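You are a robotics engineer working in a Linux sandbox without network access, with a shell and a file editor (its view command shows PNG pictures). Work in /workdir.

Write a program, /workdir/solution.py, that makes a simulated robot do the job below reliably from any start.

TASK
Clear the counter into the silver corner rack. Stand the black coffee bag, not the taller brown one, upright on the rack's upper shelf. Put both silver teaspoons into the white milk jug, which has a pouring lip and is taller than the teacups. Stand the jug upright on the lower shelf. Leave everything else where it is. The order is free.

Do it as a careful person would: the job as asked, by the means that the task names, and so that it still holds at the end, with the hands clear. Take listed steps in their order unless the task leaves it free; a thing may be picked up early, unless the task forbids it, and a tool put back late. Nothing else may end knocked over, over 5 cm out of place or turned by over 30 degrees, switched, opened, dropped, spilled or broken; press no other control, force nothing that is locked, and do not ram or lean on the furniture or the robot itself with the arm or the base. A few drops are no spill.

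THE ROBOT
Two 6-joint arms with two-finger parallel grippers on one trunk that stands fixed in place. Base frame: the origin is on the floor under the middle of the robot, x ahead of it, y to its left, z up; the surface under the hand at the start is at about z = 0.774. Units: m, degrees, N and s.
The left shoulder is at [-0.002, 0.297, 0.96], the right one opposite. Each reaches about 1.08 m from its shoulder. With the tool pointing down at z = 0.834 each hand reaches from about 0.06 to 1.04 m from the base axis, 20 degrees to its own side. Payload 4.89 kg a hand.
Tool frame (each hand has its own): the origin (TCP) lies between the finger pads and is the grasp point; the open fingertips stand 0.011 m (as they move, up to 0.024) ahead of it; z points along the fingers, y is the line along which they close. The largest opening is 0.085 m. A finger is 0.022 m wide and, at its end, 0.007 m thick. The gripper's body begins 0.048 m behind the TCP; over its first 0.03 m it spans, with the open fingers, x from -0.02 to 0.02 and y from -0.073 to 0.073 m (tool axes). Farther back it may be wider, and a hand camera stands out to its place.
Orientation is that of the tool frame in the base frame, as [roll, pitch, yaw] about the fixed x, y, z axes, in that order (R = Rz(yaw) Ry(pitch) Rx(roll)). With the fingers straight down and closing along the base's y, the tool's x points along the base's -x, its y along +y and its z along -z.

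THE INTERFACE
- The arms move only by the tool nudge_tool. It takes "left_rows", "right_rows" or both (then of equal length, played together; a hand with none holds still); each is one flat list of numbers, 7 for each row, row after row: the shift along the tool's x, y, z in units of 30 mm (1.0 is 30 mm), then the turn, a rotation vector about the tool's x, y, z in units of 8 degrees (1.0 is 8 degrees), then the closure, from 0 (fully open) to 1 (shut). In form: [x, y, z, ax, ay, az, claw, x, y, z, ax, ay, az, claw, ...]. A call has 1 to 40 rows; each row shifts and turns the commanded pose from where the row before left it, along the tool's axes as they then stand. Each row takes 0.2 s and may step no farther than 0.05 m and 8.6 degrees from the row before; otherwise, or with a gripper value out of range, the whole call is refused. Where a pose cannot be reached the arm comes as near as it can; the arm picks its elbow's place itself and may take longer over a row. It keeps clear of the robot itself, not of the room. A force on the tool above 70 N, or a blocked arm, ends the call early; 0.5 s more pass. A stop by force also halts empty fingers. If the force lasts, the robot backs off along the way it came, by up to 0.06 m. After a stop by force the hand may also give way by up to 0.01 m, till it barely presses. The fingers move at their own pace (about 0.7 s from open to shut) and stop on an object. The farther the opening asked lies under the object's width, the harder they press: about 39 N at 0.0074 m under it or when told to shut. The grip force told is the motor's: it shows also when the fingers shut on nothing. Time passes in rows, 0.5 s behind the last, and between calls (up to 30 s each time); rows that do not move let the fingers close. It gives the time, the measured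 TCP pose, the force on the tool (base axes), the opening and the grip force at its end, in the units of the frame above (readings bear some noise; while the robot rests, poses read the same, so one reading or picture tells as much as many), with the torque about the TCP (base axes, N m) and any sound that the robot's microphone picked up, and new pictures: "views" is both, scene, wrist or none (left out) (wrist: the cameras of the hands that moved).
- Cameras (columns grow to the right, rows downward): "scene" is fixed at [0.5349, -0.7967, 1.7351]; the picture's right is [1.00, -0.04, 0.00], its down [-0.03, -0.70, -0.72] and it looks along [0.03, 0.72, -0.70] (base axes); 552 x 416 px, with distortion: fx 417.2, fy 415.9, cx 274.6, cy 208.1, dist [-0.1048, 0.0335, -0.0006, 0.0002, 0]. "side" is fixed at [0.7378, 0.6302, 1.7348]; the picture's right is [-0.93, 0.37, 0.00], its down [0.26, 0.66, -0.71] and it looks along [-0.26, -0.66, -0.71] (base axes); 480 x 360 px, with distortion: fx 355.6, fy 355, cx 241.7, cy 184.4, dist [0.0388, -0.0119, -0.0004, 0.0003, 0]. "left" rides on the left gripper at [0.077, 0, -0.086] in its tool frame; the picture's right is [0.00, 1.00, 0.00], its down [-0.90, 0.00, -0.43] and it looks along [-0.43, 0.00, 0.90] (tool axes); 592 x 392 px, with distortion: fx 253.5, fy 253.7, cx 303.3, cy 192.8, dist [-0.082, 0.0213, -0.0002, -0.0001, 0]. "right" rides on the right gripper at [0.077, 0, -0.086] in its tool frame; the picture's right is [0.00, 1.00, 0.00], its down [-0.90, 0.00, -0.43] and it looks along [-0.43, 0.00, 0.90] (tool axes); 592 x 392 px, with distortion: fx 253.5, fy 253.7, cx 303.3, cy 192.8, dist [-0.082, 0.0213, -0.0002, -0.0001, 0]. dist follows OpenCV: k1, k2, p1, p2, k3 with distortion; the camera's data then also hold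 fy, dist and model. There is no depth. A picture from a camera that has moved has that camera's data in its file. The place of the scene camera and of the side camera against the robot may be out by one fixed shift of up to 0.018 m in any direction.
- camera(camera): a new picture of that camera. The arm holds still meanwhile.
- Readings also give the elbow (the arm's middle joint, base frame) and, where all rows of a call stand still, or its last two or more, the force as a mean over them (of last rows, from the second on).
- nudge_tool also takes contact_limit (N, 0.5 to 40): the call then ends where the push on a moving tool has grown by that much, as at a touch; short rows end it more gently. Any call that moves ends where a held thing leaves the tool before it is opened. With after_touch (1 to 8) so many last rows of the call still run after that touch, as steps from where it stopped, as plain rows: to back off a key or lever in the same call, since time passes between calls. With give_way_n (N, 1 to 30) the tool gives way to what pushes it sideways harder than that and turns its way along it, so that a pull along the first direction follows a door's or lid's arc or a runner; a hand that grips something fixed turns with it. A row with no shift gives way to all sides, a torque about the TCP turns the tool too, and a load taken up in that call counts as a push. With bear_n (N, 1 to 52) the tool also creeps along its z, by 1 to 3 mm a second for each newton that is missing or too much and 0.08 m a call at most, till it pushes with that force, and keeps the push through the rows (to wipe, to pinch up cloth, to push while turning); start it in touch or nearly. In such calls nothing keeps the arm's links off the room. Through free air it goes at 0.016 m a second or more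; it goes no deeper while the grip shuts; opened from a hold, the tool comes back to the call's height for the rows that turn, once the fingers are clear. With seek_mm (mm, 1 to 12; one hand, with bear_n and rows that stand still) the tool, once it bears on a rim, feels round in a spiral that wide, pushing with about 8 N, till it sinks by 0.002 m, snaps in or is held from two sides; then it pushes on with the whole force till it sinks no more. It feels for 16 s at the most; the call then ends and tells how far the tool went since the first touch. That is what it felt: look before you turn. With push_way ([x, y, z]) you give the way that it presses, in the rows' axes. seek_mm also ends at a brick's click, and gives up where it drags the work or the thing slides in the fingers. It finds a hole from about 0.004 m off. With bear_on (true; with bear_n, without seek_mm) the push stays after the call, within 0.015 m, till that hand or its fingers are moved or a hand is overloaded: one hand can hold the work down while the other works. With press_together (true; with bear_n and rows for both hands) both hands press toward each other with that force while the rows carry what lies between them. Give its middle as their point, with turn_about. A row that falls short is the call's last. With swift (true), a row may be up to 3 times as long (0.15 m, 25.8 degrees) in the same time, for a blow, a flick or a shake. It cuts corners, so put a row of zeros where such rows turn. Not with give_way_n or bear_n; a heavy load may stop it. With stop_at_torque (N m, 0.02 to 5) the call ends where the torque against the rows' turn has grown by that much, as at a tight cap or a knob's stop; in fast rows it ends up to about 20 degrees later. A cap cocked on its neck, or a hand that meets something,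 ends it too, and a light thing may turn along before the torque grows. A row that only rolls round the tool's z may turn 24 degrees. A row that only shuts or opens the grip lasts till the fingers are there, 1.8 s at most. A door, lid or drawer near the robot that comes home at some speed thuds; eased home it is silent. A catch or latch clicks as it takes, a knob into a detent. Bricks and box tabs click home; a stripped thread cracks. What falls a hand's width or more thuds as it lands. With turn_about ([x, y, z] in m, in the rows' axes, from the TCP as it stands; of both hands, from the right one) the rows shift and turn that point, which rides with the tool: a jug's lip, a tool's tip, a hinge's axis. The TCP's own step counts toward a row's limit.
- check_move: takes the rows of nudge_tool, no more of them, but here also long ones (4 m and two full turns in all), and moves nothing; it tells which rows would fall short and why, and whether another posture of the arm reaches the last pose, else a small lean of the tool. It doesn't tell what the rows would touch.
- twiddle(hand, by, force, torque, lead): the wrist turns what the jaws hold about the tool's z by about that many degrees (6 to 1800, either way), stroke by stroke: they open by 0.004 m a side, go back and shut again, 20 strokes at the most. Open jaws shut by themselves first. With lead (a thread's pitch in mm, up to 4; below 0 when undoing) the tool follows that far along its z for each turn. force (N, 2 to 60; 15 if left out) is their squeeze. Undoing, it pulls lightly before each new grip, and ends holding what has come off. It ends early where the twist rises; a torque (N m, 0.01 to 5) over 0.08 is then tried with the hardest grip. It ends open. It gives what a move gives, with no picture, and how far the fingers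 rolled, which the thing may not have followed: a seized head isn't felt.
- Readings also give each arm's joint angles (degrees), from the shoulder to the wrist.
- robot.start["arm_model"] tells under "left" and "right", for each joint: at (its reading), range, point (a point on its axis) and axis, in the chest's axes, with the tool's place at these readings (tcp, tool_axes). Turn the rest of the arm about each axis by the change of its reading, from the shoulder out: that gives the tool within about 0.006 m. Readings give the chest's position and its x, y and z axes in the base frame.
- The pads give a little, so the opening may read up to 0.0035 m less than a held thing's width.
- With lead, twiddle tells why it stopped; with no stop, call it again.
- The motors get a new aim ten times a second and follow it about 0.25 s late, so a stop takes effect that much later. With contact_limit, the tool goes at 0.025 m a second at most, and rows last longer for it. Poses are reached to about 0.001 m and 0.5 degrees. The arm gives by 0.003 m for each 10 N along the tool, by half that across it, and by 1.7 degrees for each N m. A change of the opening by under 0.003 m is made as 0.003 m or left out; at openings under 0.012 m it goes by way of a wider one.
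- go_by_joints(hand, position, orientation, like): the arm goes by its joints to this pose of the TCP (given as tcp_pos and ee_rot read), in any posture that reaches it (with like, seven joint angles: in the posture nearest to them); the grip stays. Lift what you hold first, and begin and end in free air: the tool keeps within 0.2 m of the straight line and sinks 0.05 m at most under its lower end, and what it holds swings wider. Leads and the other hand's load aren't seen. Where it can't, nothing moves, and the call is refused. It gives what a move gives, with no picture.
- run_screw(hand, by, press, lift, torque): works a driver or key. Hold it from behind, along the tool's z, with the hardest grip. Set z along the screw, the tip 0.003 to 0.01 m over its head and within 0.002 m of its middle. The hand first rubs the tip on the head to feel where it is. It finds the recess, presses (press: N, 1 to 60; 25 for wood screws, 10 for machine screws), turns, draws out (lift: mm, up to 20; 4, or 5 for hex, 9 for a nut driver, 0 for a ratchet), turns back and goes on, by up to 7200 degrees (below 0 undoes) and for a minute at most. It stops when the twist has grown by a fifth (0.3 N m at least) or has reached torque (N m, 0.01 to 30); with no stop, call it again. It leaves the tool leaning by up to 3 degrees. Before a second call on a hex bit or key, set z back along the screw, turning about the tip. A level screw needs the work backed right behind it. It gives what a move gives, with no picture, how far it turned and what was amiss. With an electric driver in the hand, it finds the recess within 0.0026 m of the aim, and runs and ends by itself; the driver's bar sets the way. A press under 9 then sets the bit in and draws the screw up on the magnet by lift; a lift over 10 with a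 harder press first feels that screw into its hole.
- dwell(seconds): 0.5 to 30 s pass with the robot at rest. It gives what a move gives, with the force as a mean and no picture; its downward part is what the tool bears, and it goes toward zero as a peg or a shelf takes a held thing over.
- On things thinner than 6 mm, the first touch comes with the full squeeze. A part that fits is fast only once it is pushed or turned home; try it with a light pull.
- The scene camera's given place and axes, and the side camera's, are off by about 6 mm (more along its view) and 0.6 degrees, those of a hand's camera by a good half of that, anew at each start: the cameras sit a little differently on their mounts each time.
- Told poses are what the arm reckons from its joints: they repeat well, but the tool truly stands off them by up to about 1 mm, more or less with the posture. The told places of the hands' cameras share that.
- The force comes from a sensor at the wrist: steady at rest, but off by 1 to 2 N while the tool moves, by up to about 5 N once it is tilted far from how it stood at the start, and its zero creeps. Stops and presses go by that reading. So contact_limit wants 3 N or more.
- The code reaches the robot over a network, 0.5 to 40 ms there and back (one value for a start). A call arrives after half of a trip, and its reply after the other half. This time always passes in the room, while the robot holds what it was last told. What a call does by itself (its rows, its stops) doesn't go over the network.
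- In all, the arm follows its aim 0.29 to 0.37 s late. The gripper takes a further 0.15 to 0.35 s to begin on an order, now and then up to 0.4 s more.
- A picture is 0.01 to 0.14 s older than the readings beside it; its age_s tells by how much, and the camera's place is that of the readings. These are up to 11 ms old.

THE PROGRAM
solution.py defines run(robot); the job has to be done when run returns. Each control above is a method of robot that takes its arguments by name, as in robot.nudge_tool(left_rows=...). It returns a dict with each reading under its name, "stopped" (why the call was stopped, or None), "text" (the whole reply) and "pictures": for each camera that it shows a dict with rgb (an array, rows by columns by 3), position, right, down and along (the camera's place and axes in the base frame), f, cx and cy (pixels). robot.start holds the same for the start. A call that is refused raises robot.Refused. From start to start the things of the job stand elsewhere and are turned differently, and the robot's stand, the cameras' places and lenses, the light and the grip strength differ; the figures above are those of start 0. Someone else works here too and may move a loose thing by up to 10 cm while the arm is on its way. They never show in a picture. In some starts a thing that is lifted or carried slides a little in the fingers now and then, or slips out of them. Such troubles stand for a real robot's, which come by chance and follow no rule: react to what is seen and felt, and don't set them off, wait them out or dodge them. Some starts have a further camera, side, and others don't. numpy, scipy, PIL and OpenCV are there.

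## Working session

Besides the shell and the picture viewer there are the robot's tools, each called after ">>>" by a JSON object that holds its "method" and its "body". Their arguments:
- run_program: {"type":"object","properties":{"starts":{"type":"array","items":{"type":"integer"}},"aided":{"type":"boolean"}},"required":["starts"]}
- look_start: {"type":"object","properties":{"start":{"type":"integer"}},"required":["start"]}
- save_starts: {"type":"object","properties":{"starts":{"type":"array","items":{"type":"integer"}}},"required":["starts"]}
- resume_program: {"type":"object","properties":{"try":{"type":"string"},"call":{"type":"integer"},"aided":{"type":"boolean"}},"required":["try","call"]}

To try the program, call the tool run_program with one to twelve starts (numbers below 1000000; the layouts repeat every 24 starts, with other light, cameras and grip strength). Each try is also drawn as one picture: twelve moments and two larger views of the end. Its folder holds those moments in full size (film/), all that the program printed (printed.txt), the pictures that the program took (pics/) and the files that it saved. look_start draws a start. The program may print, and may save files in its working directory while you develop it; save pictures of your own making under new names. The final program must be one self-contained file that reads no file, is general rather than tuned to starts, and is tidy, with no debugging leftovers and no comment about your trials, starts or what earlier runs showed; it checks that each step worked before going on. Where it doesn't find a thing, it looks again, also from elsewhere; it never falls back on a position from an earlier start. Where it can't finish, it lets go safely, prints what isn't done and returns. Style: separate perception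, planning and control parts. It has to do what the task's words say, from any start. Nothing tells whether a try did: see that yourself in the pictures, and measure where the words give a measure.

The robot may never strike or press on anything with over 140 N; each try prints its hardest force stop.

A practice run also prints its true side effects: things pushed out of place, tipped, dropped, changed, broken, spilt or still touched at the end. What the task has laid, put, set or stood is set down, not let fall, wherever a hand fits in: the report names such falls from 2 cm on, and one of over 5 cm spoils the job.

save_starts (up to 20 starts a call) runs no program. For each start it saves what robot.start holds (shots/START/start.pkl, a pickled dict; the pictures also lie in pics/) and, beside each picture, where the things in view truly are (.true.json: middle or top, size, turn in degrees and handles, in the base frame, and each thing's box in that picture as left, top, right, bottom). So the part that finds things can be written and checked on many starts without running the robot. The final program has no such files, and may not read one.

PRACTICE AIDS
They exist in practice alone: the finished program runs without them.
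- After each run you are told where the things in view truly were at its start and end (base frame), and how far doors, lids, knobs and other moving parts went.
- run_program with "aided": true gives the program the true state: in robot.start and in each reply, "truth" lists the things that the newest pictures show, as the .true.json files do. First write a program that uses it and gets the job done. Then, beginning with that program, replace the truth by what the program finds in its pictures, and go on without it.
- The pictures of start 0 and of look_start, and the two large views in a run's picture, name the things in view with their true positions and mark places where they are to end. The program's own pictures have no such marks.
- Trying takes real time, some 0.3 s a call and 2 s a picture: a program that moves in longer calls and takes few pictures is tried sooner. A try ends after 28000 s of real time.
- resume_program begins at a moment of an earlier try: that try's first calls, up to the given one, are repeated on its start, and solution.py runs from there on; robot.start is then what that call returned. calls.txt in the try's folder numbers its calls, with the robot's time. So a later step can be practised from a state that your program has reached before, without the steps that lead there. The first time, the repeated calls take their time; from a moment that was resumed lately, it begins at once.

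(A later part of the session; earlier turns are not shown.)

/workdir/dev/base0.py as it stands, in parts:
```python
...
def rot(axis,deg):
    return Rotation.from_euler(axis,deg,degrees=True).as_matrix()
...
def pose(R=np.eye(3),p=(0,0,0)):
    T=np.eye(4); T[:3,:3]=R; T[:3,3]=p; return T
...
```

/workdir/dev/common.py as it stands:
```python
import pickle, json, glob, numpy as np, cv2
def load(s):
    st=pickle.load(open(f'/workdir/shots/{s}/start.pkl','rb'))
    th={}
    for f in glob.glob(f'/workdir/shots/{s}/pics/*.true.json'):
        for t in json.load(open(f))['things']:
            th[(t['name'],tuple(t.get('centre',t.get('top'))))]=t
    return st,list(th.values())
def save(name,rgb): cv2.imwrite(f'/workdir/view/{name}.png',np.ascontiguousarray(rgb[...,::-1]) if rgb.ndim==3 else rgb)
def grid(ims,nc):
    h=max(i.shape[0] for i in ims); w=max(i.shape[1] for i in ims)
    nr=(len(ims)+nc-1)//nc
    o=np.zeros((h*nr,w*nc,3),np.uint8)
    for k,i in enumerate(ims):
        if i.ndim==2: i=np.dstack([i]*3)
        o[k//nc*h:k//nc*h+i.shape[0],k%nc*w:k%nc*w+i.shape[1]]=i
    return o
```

>>> {"method": "run_program", "body": {"starts": [0], "aided": true}}

```text
start 0: the program ran to its end; ended at 91 s after 58 calls; force stops 0; side effects: none; picture: runs/003_start0/film.png
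truly, at the start (base frame, m): coffee bag middle [0.8, -0.383, 0.89], turned 26.0 degrees; corner rack upper shelf top [0.852, -0.065, 1.038], turned -91.0 degrees; teaspoon middle [0.349, 0.082, 0.781], turned 30.0 degrees; milk jug middle [0.519, -0.068, 0.824], turned -165.0 degrees; teaspoon middle [0.297, 0.253, 0.781], turned -74.0 degrees; corner rack lower shelf top [0.852, -0.065, 0.788], turned -91.0 degrees
truly, at the end (base frame, m): coffee bag middle [0.8, -0.383, 0.89], turned 26.0 degrees; corner rack upper shelf top [0.86, -0.067, 1.038], turned -91.0 degrees; teaspoon middle [0.349, 0.082, 0.781], turned 30.0 degrees; milk jug middle [0.519, -0.068, 0.824], turned -165.0 degrees; teaspoon middle [0.297, 0.253, 0.781], turned -74.0 degrees; corner rack lower shelf top [0.86, -0.067, 0.788], turned -91.0 degrees; sponge middle [0.557, 0.223, 0.791]; ramekin middle [0.588, 0.363, 0.797], turned -91.0 degrees
truly, parts that move: kitchen scale tare button slides from 0 (shut) to 2 (open) mm: -0 at the start, -0 to -0 on the way, -0 at the end
 -1.1] [-0.19, -0.22, -0.06] open 0.0848 0.0
right rack t 60.1 rows 13 p [0.7207, -0.1321, 1.0175] err [-0.6 -0.2  0.4] [-0.27 -0.16  0.05] q [  9.9  20.2  98.3 149.5  81.6 -13.3] F [-0.5, 1.0, -0.5] [-0.1, -0.09, -0.04] open 0.0848 0.0
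right bag t 63.2 rows 12 p [0.6577, -0.3346, 1.0792] err [-0.2 -0.1 -0.7] [ 0.07 -0.07 -0.04] q [ -0.4   3.2 112.9 152.3 100.5  13.8] F [-0.2, 0.7, -0.9] [-0.14, -0.09, -0.05] open 0.0848 0.0
right bag t 66.5 rows 13 p [0.634, -0.4645, 1.0359] err [-0.5 -0.3 -0. ] [ 0.13 -0.12 -0.22] q [-35.8   1.6 127.5 159.5  46.8 -49.7] F [-0.8, 1.6, -1.3] [-0.1, -0.17, -0.17] open 0.0848 0.1
right jug t 69.8 rows 13 p [0.5864, -0.0502, 0.9504] err [ 0.   0.2 -0. ] [-0.07  0.31 -0.16] q [22.5 29.1 79.2 96.7 88.7  7.3] F [0.1, -0.1, -0.1] [-0.01, 0.01, -0.03] open 0.0848 0.1
right None t 70.7 rows 1 p [0.5863, -0.0506, 0.9705] err [ 0.3 -0.1 -0.4] [-0.09 -0.19  0.43] q [22.6 28.  77.9 94.8 88.8  7.9] F [0.8, 0.4, -0.4] [-0.06, 0.12, -0.02] open 0.0848 0.1
right jug t 75.6 rows 21 p [0.5413, -0.0888, 0.9141] err [-0.1 -0.1  0.6] [-0.11 -0.08 -0.13] q [   4.9   18.4  111.4  121.5   50.2 -102.8] F [0.8, -0.2, 0.6] [0.0, 0.1, 0.1] open 0.0848 0.0
right None t 76.7 rows 2 p [0.541, -0.09, 0.9705] err [ 0.2  0.5 -0.8] [-0.04  0.02 -0.05] q [   4.8   13.6  107.8  113.1   50.3 -102.8] F [1.1, 0.1, 0.4] [-0.01, 0.14, 0.12] open 0.0848 0.1
right jug t 80.7 rows 17 p [0.52, -0.0735, 0.9491] err [-0.4 -0.1  0.1] [ 0.23  0.07 -0.18] q [ 20.5   8.8 119.3 148.9  83.1 -18.2] F [-0.4, 0.8, -1.1] [-0.08, -0.08, -0.04] open 0.0848 0.0
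right None t 81.6 rows 1 p [0.519, -0.0736, 0.9692] err [0.7 0.4 0.6] [-0.24 -0.23 -0.09] q [ 20.4   6.8 118.2 145.9  82.6 -18.2] F [-0.7, 1.0, -1.1] [-0.1, -0.11, -0.07] open 0.0848 0.0
right spoon t 85.9 rows 18 p [0.3231, 0.1289, 0.8502] err [ 0.8 -1.2 -0.8] [-0.31  0.1   0.49] q [ 56.2  29.9  96.5 120.4 101.3 -62.7] F [-0.2, 0.3, -0.6] [-0.1, -0.03, 0.0] open 0.0848 0.0
right None t 87.3 rows 3 p [0.3213, 0.1293, 0.9703] err [-0.6  0.2 -0.4] [ 0.09  0.   -0.39] q [ 56.4  22.   88.6 105.  101.3 -63.5] F [-0.9, 0.7, -0.8] [-0.13, -0.14, -0.01] open 0.0848 0.0
right spoon t 89.8 rows 9 p [0.3384, 0.1012, 0.8417] err [ 0.4 -0.4  0.3] [ 0.04 -0.06 -0.14] q [ 39.   23.4 115.1 142.6  66.6 -80.1] F [0.4, 0.3, 0.5] [-0.06, 0.06, 0.06] open 0.0848 0.2
right None t 91.2 rows 4 p [0.338, 0.1009, 0.97] err [ 0.3  0.  -0.1] [-0.24  0.14  0.13] q [ 39.   11.8 107.3 122.8  66.7 -79.8] F [0.4, 0.1, -0.5] [0.04, 0.05, 0.04] open 0.0848 0.0
```

```bash
cd /workdir/runs/003_start0 && ls . film | head -40; head -30 printed.txt | cut -c1-400; head -8 calls.txt | cut -c1-200; cd /workdir/dev; cat >> common.py <<'E'
def bright(im,k=1,top=None):
    if k!=1: im=cv2.resize(im,None,fx=k,fy=k,interpolation=cv2.INTER_CUBIC if k>1 else cv2.INTER_AREA)
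    top=top or np.percentile(im,99.5)
    return (255*np.clip(im/top,0,1)**0.75).astype(np.uint8)
def lab(im,t):
    im=np.ascontiguousarray(im).copy(); cv2.putText(im,t,(5,16),0,0.5,(255,255,0),1); return im
np.set_printoptions(precision=4,suppress=True,linewidth=160)
E
python3 -c "
from common import *
L=pickle.load(open('../runs/003_start0/log.pkl','rb'))
for i,l in enumerate(L): print(i,l['tag'],l['cam'],[(t['name'][-11:],t.get('top')) for t in l['truth'] if 'lower' in t['name']],[t['name'] for t in l['truth'] if 'rack' not in t['name']])
save('a',grid([lab(bright(l['pic']['rgb']),str(i)+l['tag']) for i,l in enumerate(L) if 1<=i<=9],3))
save('b',grid([lab(bright(l['pic']['rgb']),str(i)+l['tag']) for i,l in enumerate(L) if 10<=i<=24],3))
"
```

```text
.:
calls.txt
film
film.png
log.pkl
pics
printed.txt
solution.py

film:
00_0s.png
01_8s.png
02_18s.png
03_25s.png
04_41s.png
05_50s.png
06_63s.png
07_70s.png
08_81s.png
09_86s.png
10_91s.png
11_91s.png
dict_keys(['stopped', 'text', 'taken', 'truth', 'pictures'])
right None t 3.1 rows 12 p [0.5495, -0.0995, 1.1001] err [ 0.5  0.5 -0.1] [-0. -0.  0.] q [20.  10.7 84.5 95.2 90.  20. ] F [-0.4, -0.1, 0.3] [0.0, -0.06, -0.01] open 0.0852 0.1
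time: 3.1
left_tcp_pos: [0.3712, 0.1134, 1.3065]
left_ee_rot: [-180.0, 0.1, 180.0]
left_ft_force: [0.1, -0.1, 0.0]
left_torque: [0.03, 0.01, -0.02]
left_opening: 0.0852
left_grip_force: 0.0
left_joint angles: [26.7, -5.4, 0.0, 70.4, 65.1, 90.0, 26.7]
left_elbow: [0.0211, 0.432, 1.3831]
right_tcp_pos: [0.5495, -0.0995, 1.1001]
right_ee_rot: [180.0, 0.0, 180.0]
right_ft_force: [-0.4, -0.1, 0.3]
right_torque: [0.0, -0.06, -0.01]
right_opening: 0.0852
right_grip_force: 0.1
right_joint angles: [20.0, 10.7, 0.0, 84.5, 95.2, 90.0, 20.0]
right_elbow: [0.1319, -0.3859, 1.3778]
right joints allow a turn about the tool's z of: [150.0, -190.0]
chest position: [0.0001, 0.0, 0.9601]
chest axes: [[1.0, 0.0, 0.0], [0.0, 1.0, 0.0], [0.0, 0.0, 1.0]]
left None t 7.6 rows 19 p [0.4038, 0.0463, 1.2697] err [0.1 0.1 0.2] [-0.28  0.02 -0.14] q [ 20.6 -23.  129.1 178.3  66.9  -7.1] F [-2.6, -1.6, 2.7] [0.31, 0.14, 0.39] open 0.0852 0.0
right None t 9.9 rows 8 p [0.5502, -0.0997, 1.1] err [0.1 0.4 0. ] [ 0.  -0.  -0.1] q [19.9 10.8 84.4 95.2 90.  64.8] F [-0.5, 0.0, -0.5] [-0.01, -0.07, 0.01] open 0.0852 0.0
right grip t 10.7 rows 1 p [0.5502, -0.0997, 1.1] err [0. 0. 0.] [-0.  -0.  -0.1] q [19.9 10.8 84.4 95.2 90.  64.7] F [-0.3, 0.2, -0.4] [-0.05, -0.04, 0.01] open 0.0852 0.1
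right grip t 12.6 rows 1 p [0.5502, -0.0997, 1.1] err [0. 0. 0.] [-0.  0.  0.] q [19.9 10.8 84.4 95.2 90.  64.7] F [-0.5, 0.1, -0.5] [-0.03, -0.07, 0.02] open 0.0343 0.1
right grip t 14.1 rows 1 p [0.5502, -0.0997, 1.1] err [0. 0. 0.] [-0.  0.  0.] q [19.9 10.8 84.4 95.2 90.  64.7] F [-0.5, 0.0, -0.4] [-0.03, -0.06, 0.02] open 0.0 31.2
right None t 17.9 rows 15 p [0.5501, -0.1002, 1.1] err [ 0.1 -0.2  0. ] [ 0.  -0.1  0.1] q [ 19.9  10.7  84.5  95.3  89.9 -25.1] F [-0.4, 0.1, -0.3] [-0.02, -0.07, 0.0] open 0.0 31.2
right grip t 19.8 rows 1 p [0.5501, -0.1002, 1.1] err [-0.  0.  0.] [-0.   0.  -0.1] q [ 19.9  10.7  84.5  95.3  89.9 -25.1] F [-0.3, 0.1, -0.2] [-0.02, -0.06, 0.01] open 0.0852 0.0
right grip t 21.3 rows 1 p [0.5501, -0.1002, 1.1] err [-0. -0.  0.] [ 0.  0. -0.] q [ 19.9  10.7  84.5  95.3  89.9 -25.1] F [-0.3, 0.2, -0.4] [-0.04, -0.07, -0.01] open 0.034 0.1
1 0.0 s camera
2 3.1 s nudge_tool
3 7.6 s nudge_tool
4 9.9 s nudge_tool
5 10.7 s nudge_tool
6 10.7 s camera
7 12.6 s nudge_tool
8 12.6 s camera
0 home right [('lower shelf', [0.852, -0.065, 0.788])] ['coffee bag', 'teaspoon', 'milk jug', 'teaspoon']
1 hand-45_0 left [('lower shelf', [0.852, -0.065, 0.788])] ['coffee bag', 'teaspoon', 'milk jug', 'teaspoon', 'saucer', 'saucer', 'sponge']
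2 hand-45_0.6 left [('lower shelf', [0.852, -0.065, 0.788])] ['coffee bag', 'teaspoon', 'milk jug', 'teaspoon', 'saucer', 'saucer', 'sponge']
3 hand-45_1 left [('lower shelf', [0.852, -0.065, 0.788])] ['coffee bag', 'teaspoon', 'milk jug', 'teaspoon', 'saucer', 'saucer', 'sponge']
4 hand45_0 left [('lower shelf', [0.852, -0.065, 0.788])] ['coffee bag', 'teaspoon', 'milk jug', 'teaspoon', 'saucer', 'saucer', 'sponge']
5 self0 right [('lower shelf', [0.852, -0.065, 0.788])] ['coffee bag', 'teaspoon', 'milk jug', 'teaspoon', 'saucer', 'saucer', 'sponge']
6 hand45_0.6 left [('lower shelf', [0.852, -0.065, 0.788])] ['coffee bag', 'teaspoon', 'milk jug', 'teaspoon', 'saucer', 'saucer', 'sponge']
7 self0.6 right [('lower shelf', [0.852, -0.065, 0.788])] ['coffee bag', 'teaspoon', 'milk jug', 'teaspoon', 'saucer', 'saucer', 'sponge']
8 hand45_1 left [('lower shelf', [0.852, -0.065, 0.788])] ['coffee bag', 'teaspoon', 'milk jug', 'teaspoon', 'saucer', 'saucer', 'sponge']
9 self1 right [('lower shelf', [0.852, -0.065, 0.788])] ['coffee bag', 'teaspoon', 'milk jug', 'teaspoon', 'saucer', 'saucer', 'sponge']
10 rack right [('lower shelf', [0.852, -0.065, 0.788])] ['coffee bag', 'teaspoon', 'milk jug', 'teaspoon']
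11 rack right [('lower shelf', [0.852, -0.065, 0.788])] ['coffee bag', 'teaspoon', 'milk jug', 'teaspoon']
12 bag right [('lower shelf', [0.852, -0.065, 0.788])] ['coffee bag', 'teaspoon', 'milk jug', 'teaspoon', 'coffee bag', 'saucer', 'saucer', 'saucer']
13 rack right [('lower shelf', [0.852, -0.065, 0.788])] ['coffee bag', 'teaspoon', 'milk jug', 'teaspoon']
14 rack right [('lower shelf', [0.852, -0.065, 0.788])] ['coffee bag', 'teaspoon', 'milk jug', 'teaspoon', 'saucer', 'saucer']
15 rack right [('lower shelf', [0.852, -0.065, 0.788])] ['coffee bag', 'teaspoon', 'milk jug', 'teaspoon', 'sponge', 'teacup', 'saucer', 'teacup']
16 rack right [('lower shelf', [0.86, -0.067, 0.788])] ['coffee bag', 'teaspoon', 'milk jug', 'teaspoon', 'saucer', 'saucer', 'teacup', 'teacup', 'coffee bag']
17 bag right [('lower shelf', [0.86, -0.067, 0.788])] ['coffee bag', 'teaspoon', 'milk jug', 'teaspoon', 'saucer', 'saucer', 'coffee bag', 'saucer']
18 bag right [('lower shelf', [0.86, -0.067, 0.788])] ['coffee bag', 'teaspoon', 'milk jug', 'teaspoon', 'saucer', 'saucer', 'coffee bag', 'saucer']
19 jug right [('lower shelf', [0.86, -0.067, 0.788])] ['coffee bag', 'teaspoon', 'milk jug', 'teaspoon', 'saucer', 'sponge', 'teacup', 'saucer', 'teacup', 'ramekin']
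20 jug right [('lower shelf', [0.86, -0.067, 0.788])] ['coffee bag', 'teaspoon', 'milk jug', 'teaspoon', 'saucer', 'sponge', 'saucer', 'teacup']
21 jug right [('lower shelf', [0.86, -0.067, 0.788])] ['coffee bag', 'teaspoon', 'milk jug', 'teaspoon', 'saucer', 'sponge', 'saucer', 'teacup']
22 spoon right [('lower shelf', [0.86, -0.067, 0.788])] ['coffee bag', 'teaspoon', 'milk jug', 'teaspoon', 'sponge', 'ramekin']
23 spoon right [('lower shelf', [0.86, -0.067, 0.788])] ['coffee bag', 'teaspoon', 'milk jug', 'teaspoon', 'sponge', 'ramekin', 'saucer', 'kitchen scale tare button']
24  scene [('lower shelf', [0.86, -0.067, 0.788])] ['coffee bag', 'teaspoon', 'milk jug', 'teaspoon', 'sponge', 'ramekin']
25  side [('lower shelf', [0.86, -0.067, 0.788])] ['coffee bag', 'teaspoon', 'milk jug', 'teaspoon', 'sponge', 'ramekin']
```

View /workdir/view/a.png

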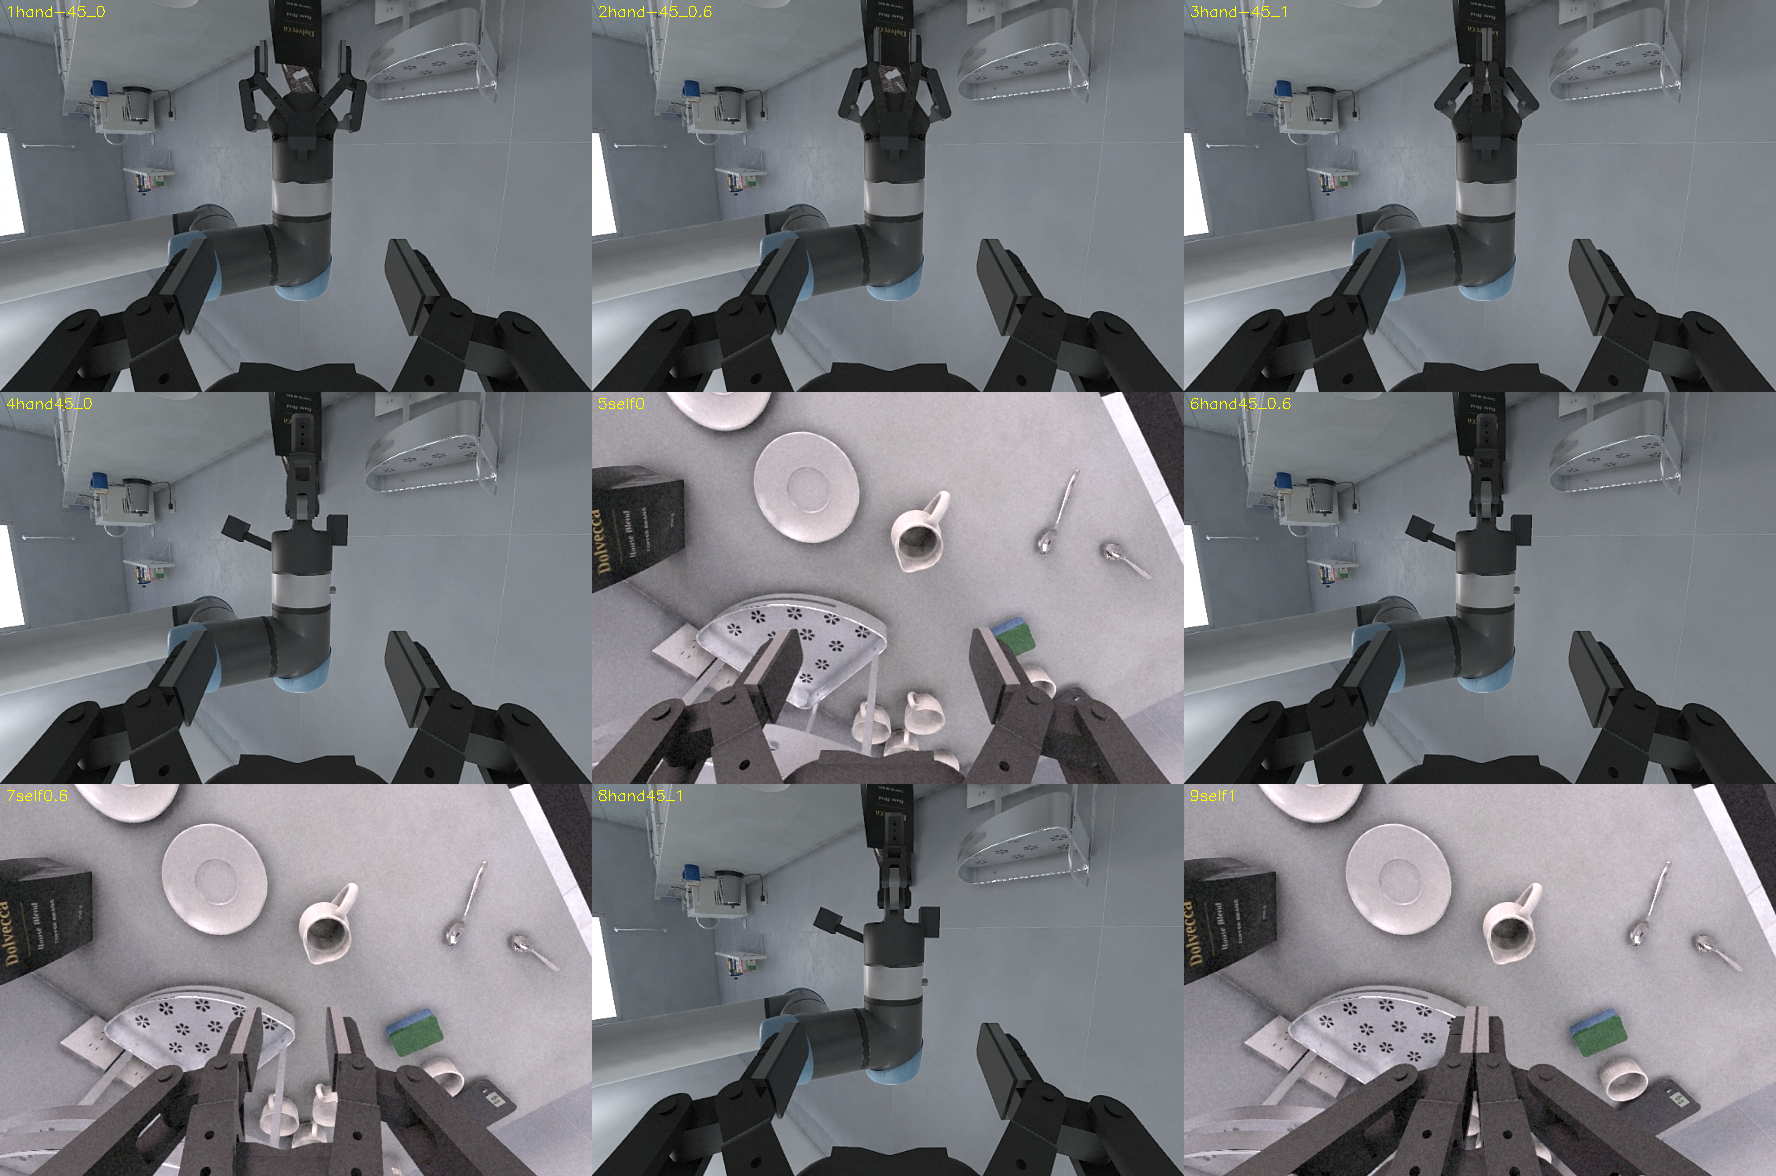

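View /workdir/view/b.png

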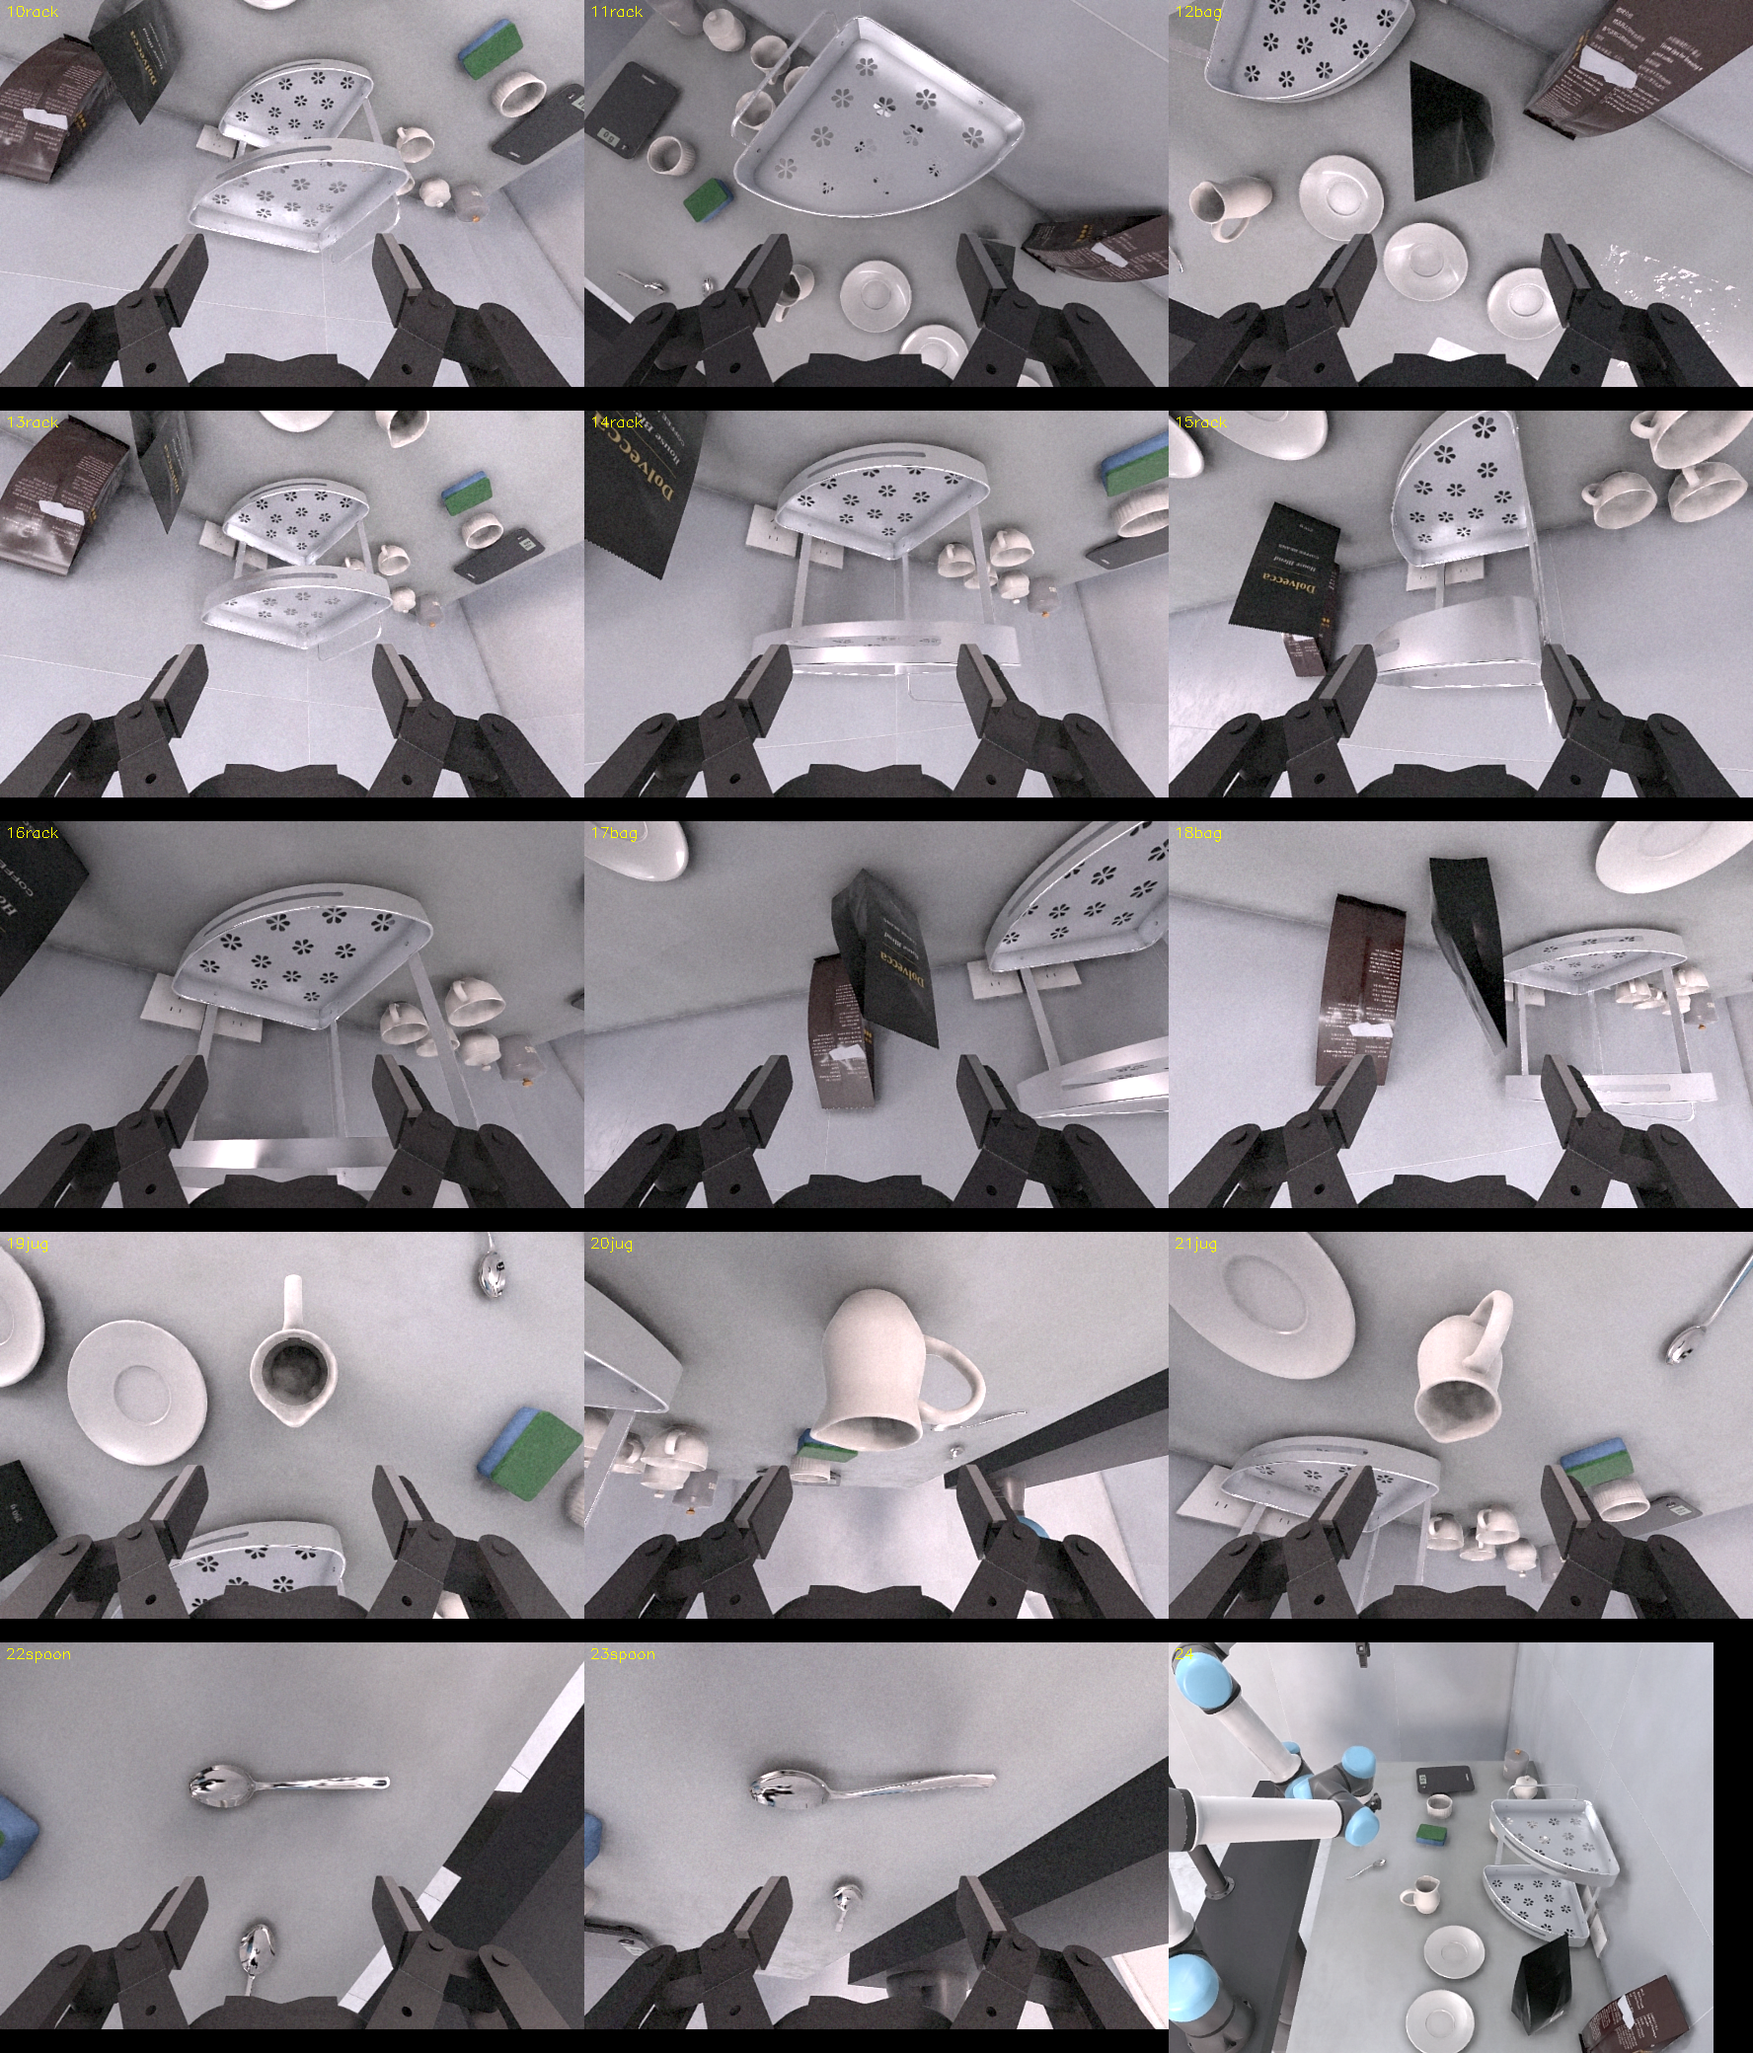

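```bash
cd /workdir/dev; cat > cam0.py <<'E'
from common import *
from base0 import *
class View:
    def __init__(s,p,corr=np.zeros(6)):
        s.rgb=p['rgb']; R=np.c_[p['right'],p['down'],p['along']]
        s.p=np.array(p['position'])+R@corr[:3]; s.R=R@Rotation.from_rotvec(corr[3:]).as_matrix()
        s.f=np.array([p['f'],p['fy']]); s.c=np.array([p['cx'],p['cy']]); s.d=np.array(p['dist'],float)
    def proj(s,P):
        X=(np.asarray(P)-s.p)@s.R; x=X[...,0]/X[...,2]; y=X[...,1]/X[...,2]; r=x*x+y*y; k1,k2,p1,p2,k3=s.d
        g=1+r*(k1+r*k2)
        return np.stack([x*g+2*p1*x*y+p2*(r+2*x*x),y*g+p1*(r+2*y*y)+2*p2*x*y],-1)*s.f+s.c
    def ray(s,uv):
        K=np.array([[s.f[0],0,s.c[0]],[0,s.f[1],s.c[1]],[0,0,1]])
        n=cv2.undistortPointsIter(np.array(uv,float).reshape(-1,1,2),K,s.d,None,None,(3,30,1e-9))[:,0]
        d=np.c_[n,np.ones(len(n))]@s.R.T; return d/np.linalg.norm(d,axis=1)[:,None]
    def plane(s,T,xr,yr,res,img=None):
        x,y=np.meshgrid(np.arange(xr[0],xr[1]-1e-9,res),np.arange(yr[0],yr[1]-1e-9,res))
        P=np.stack([x,y,0*x],-1)@T[:3,:3].T+T[:3,3]; uv=s.proj(P).astype(np.float32)
        return cv2.remap(s.rgb if img is None else img,uv[...,0],uv[...,1],cv2.INTER_CUBIC)
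def ruled(im,xr,yr,res,step):
    im=np.ascontiguousarray(im).copy(); o=im.copy()
    for x in np.arange(np.ceil(xr[0]/step)*step,xr[1],step):
        u=int(round((x-xr[0])/res)); cv2.line(o,(u,0),(u,im.shape[0]),(0,255,255),1)
    for y in np.arange(np.ceil(yr[0]/step)*step,yr[1],step):
        u=int(round((y-yr[0])/res)); cv2.line(o,(0,u),(im.shape[1],u),(0,255,255),1)
    im=cv2.addWeighted(im,.7,o,.3,0)
    for x in np.arange(np.ceil(xr[0]/step)*step,xr[1],step): cv2.putText(im,f'{x*1000:.0f}',(int((x-xr[0])/res)-8,10),0,.35,(255,0,0),1)
    for y in np.arange(np.ceil(yr[0]/step)*step,yr[1],step): cv2.putText(im,f'{y*1000:.0f}',(0,int((y-yr[0])/res)+4),0,.35,(255,0,0),1)
    return im
E
python3 -c "
from cam0 import *
L=pickle.load(open('../runs/003_start0/log.pkl','rb'))
seen={}
for l in L:
    for t in l['truth']: seen[(t['name'],tuple(t.get('centre',t.get('top'))))]=t
for t in seen.values():
    if 'rack' not in t['name']: print({k:v for k,v in t.items() if k not in('box','foot_top_z')})
ims=[]
xr=(-.16,.16);yr=(-.19,.13)
for i,n,dz in [(11,'upper',0),(11,'upper',.04),(9,'lower',0),(16,'lower',0),(15,'lower',0),(10,'upper',0.04)]:
    t=[t for t in L[i]['truth'] if n in t['name']][0]
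    T=pose(rot('z',t['yaw']+90),np.add(t['top'],[0,0,dz]))
    ims.append(ruled(bright(View(L[i]['pic']).plane(T,xr,yr,.0006)),xr,yr,.0006,.02))
save('a',grid(ims,3))
"
```

```text
{'name': 'coffee bag', 'centre': [0.8, -0.383, 0.89], 'size': [0.119, 0.092, 0.232], 'yaw': 26.0, 'tilt': 0}
{'name': 'teaspoon', 'centre': [0.349, 0.082, 0.781], 'size': [0.14, 0.029, 0.014], 'yaw': 30.0, 'tilt': 0, 'handles': [[0.332, 0.072, 0.781]]}
{'name': 'milk jug', 'centre': [0.519, -0.068, 0.824], 'size': [0.115, 0.075, 0.1], 'yaw': -165.0, 'tilt': 0, 'handles': [[0.468, -0.082, 0.838]]}
{'name': 'teaspoon', 'centre': [0.297, 0.253, 0.781], 'size': [0.14, 0.029, 0.014], 'yaw': -74.0, 'tilt': 0, 'handles': [[0.292, 0.271, 0.781]]}
{'name': 'saucer', 'centre': [0.607, -0.225, 0.785], 'size': [0.16, 0.16, 0.021], 'yaw': -91.0, 'tilt': 0}
{'name': 'saucer', 'centre': [0.563, -0.412, 0.785], 'size': [0.16, 0.16, 0.021], 'yaw': -51.0, 'tilt': 0}
{'name': 'sponge', 'centre': [0.557, 0.223, 0.791], 'corners': [[0.608, 0.24, 0.778], [0.522, 0.264, 0.778], [0.506, 0.207, 0.778], [0.592, 0.183, 0.803]], 'top_z': 0.806}
{'name': 'coffee bag', 'centre': [0.932, -0.502, 0.913], 'size': [0.106, 0.095, 0.278], 'yaw': -91.0, 'tilt': 0}
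{'name': 'saucer', 'centre': [0.57, -0.626, 0.785], 'size': [0.16, 0.16, 0.021], 'yaw': -11.0, 'tilt': 0}
{'name': 'teacup', 'centre': [0.792, 0.226, 0.805], 'size': [0.112, 0.086, 0.062], 'yaw': -106.0, 'tilt': 0, 'handles': [[0.778, 0.176, 0.815]]}
{'name': 'teacup', 'centre': [0.897, 0.17, 0.805], 'size': [0.112, 0.086, 0.062], 'yaw': -121.0, 'tilt': 0, 'handles': [[0.87, 0.125, 0.815]]}
{'name': 'ramekin', 'centre': [0.588, 0.363, 0.797], 'size': [0.09, 0.088, 0.046], 'yaw': -91.0, 'tilt': 0}
{'name': 'kitchen scale tare button', 'centre': [0.533, 0.488, 0.793], 'handles': [[0.533, 0.488, 0.795]], 'moves': 'slides', 'axis': [0.0, 0.0, -1.0], 'now': -0.0, 'shut_open': [0.0, 0.002]}
```

View /workdir/view/a.png

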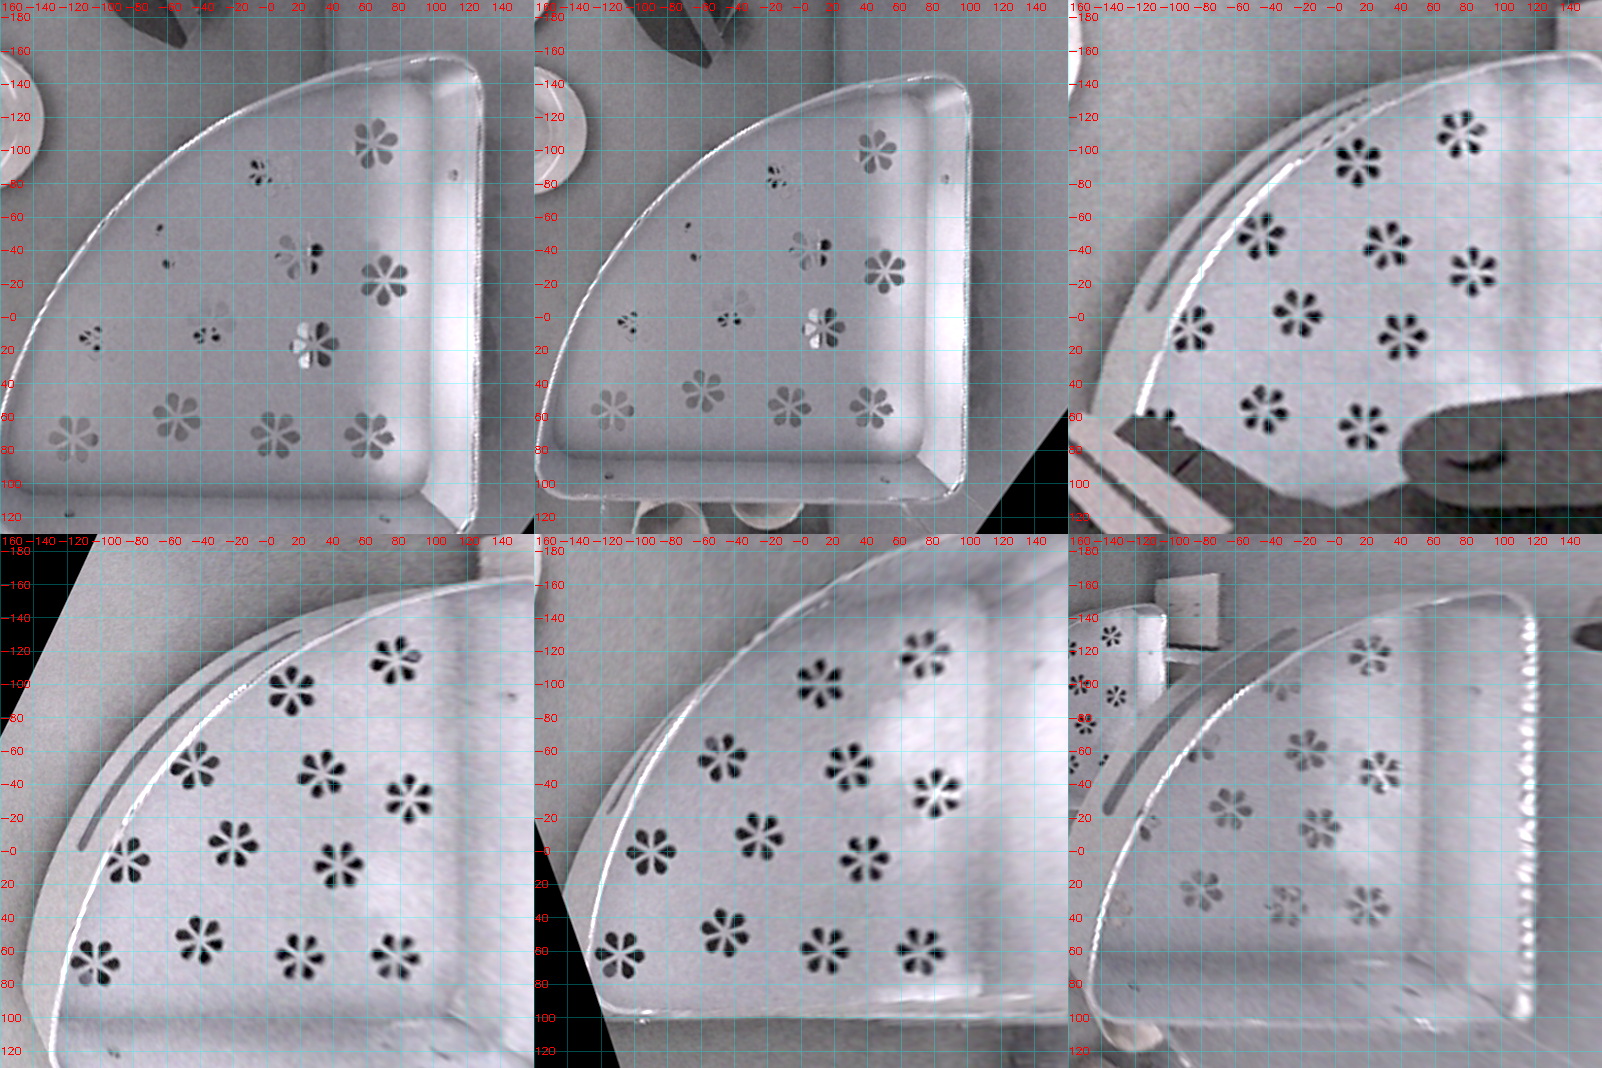

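```bash
cd /workdir/dev; cat > t1.py <<'E'
from cam0 import *
from scipy.optimize import least_squares
from scipy import ndimage as ndi
L=pickle.load(open('../runs/003_start0/log.pkl','rb'))
F=np.array([(-110,70),(-47,57),(13,67),(70,68),(-96,9),(-28,-1),(36,12),(78,-27),(-50,-47),(27,-41),(8,-93),(71,-110)])/1000
xr=(-.16,.16);yr=(-.19,.13);res=.001
yy,xx=np.mgrid[-19:20,-19:20]; rr=np.hypot(xx,yy); th=np.arctan2(yy,xx)
tm=[ndi.gaussian_filter(-(((rr>3)&(rr<14.5)&(np.cos(6*(th-a))>-.1))*1.),1.3).astype(np.float32) for a in np.radians(np.arange(0,60,7.5))]
obs=[]
for i,n in [(5,'lower'),(7,'lower'),(9,'lower'),(10,'lower'),(10,'upper'),(11,'upper'),(12,'lower'),(13,'lower'),(13,'upper'),(14,'lower'),(15,'lower'),(0,'lower')]:
    t=[t for t in L[i]['truth'] if n in t['name']][0]; T=pose(rot('z',t['yaw']+90),t['top']); v=View(L[i]['pic'])
    im=v.plane(T,xr,yr,res).mean(2).astype(np.float32)
    sc=np.max([cv2.matchTemplate(im,k,cv2.TM_CCOEFF_NORMED) for k in tm],0); sc=np.pad(sc,19)
    c=0
    for j,f in enumerate(F):
        u,w=int((f[0]-xr[0])/res),int((f[1]-yr[0])/res); win=sc[w-15:w+16,u-15:u+16]
        big=cv2.resize(win,None,fx=5,fy=5,interpolation=cv2.INTER_CUBIC); a,b=np.unravel_index(big.argmax(),big.shape)
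        if big.max()<.75: continue
        P=T@[xr[0]+(u-15+(b-2)/5)*res,yr[0]+(w-15+(a-2)/5)*res,0,1]; obs.append((i,n=='upper',j,v.proj(P[:3]))); c+=1
    print(i,n,c)
def f(x):
    vs={i:View(L[i]['pic'],x[:6]) for i in set(o[0] for o in obs)}; FF=F+x[7:].reshape(-1,2); T=pose(rot('z',-91+90),[.852,-.065,.788+x[6]])
    return np.concatenate([vs[i].proj((T@[*FF[j],.25*u,1])[:3])-uv for i,u,j,uv in obs])
r=least_squares(f,np.zeros(31),loss='soft_l1',f_scale=.3); print(np.std(r.fun),r.x[:3]*1000,np.degrees(r.x[3:6]),r.x[6]); print(np.round((F+r.x[7:].reshape(-1,2))*1000,1).tolist())
np.save('corr003.npy',r.x[:6])
for i in (0,5,10,11,19):
    rd=L[i]['read']; T=pose(Rotation.from_euler('xyz',rd['right_ee_rot'],degrees=True).as_matrix(),rd['right_tcp_pos']); v=View(L[i]['pic'])
    C=np.linalg.inv(T)@pose(v.R,v.p); print(C[:3,3],np.degrees(np.arctan2(-C[0,2],C[2,2])))
m=np.mean([L[i]['pic']['rgb'] for i in range(10,24)],0).astype(np.uint8)
k=3; im=bright(m,k,110)
for corr,col in((np.zeros(6),(255,0,0)),(r.x[:6],(0,255,0))):
  v=View(L[19]['pic'],corr)
  for s in(-1,1):
    P=np.array([[.011,s*.050,-.026],[.011,s*.050,.011],[.011,s*.0425,.011],[-.011,s*.0425,.011],[-.011,s*.0425,-.026]])@T[:3,:3].T+T[:3,3]
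    cv2.polylines(im,[np.round((v.proj(P)+.5)*k-.5).astype(np.int32)],False,col,1)
save('a',im[220*k:])
E
python3 t1.py
```

```text
5 lower 7
7 lower 7
9 lower 9
10 lower 11
10 upper 8
11 upper 2
12 lower 9
13 lower 9
13 upper 5
14 lower 8
15 lower 12
0 lower 9
0.48896004687302025 [ 7.9454 -1.5732 -4.3691] [ 0.1237 -0.1706  0.1903] -0.0005267961265923428
[[-110.8, 71.2], [-47.7, 57.8], [12.5, 68.3], [70.2, 68.9], [-92.2, 9.3], [-27.0, -0.1], [36.1, 13.4], [78.6, -26.3], [-49.7, -47.5], [26.5, -41.7], [8.8, -92.0], [71.1, -109.4]]
[ 0.0763 -0.0014 -0.086 ] 25.55794806866408
[ 0.0759 -0.0018 -0.0856] 25.549826334960834
[ 0.0763 -0.0017 -0.086 ] 25.567877452221293
[ 0.0763 -0.0012 -0.0856] 25.328876670538694
[ 0.0763 -0.0018 -0.0857] 25.606680864063907
```

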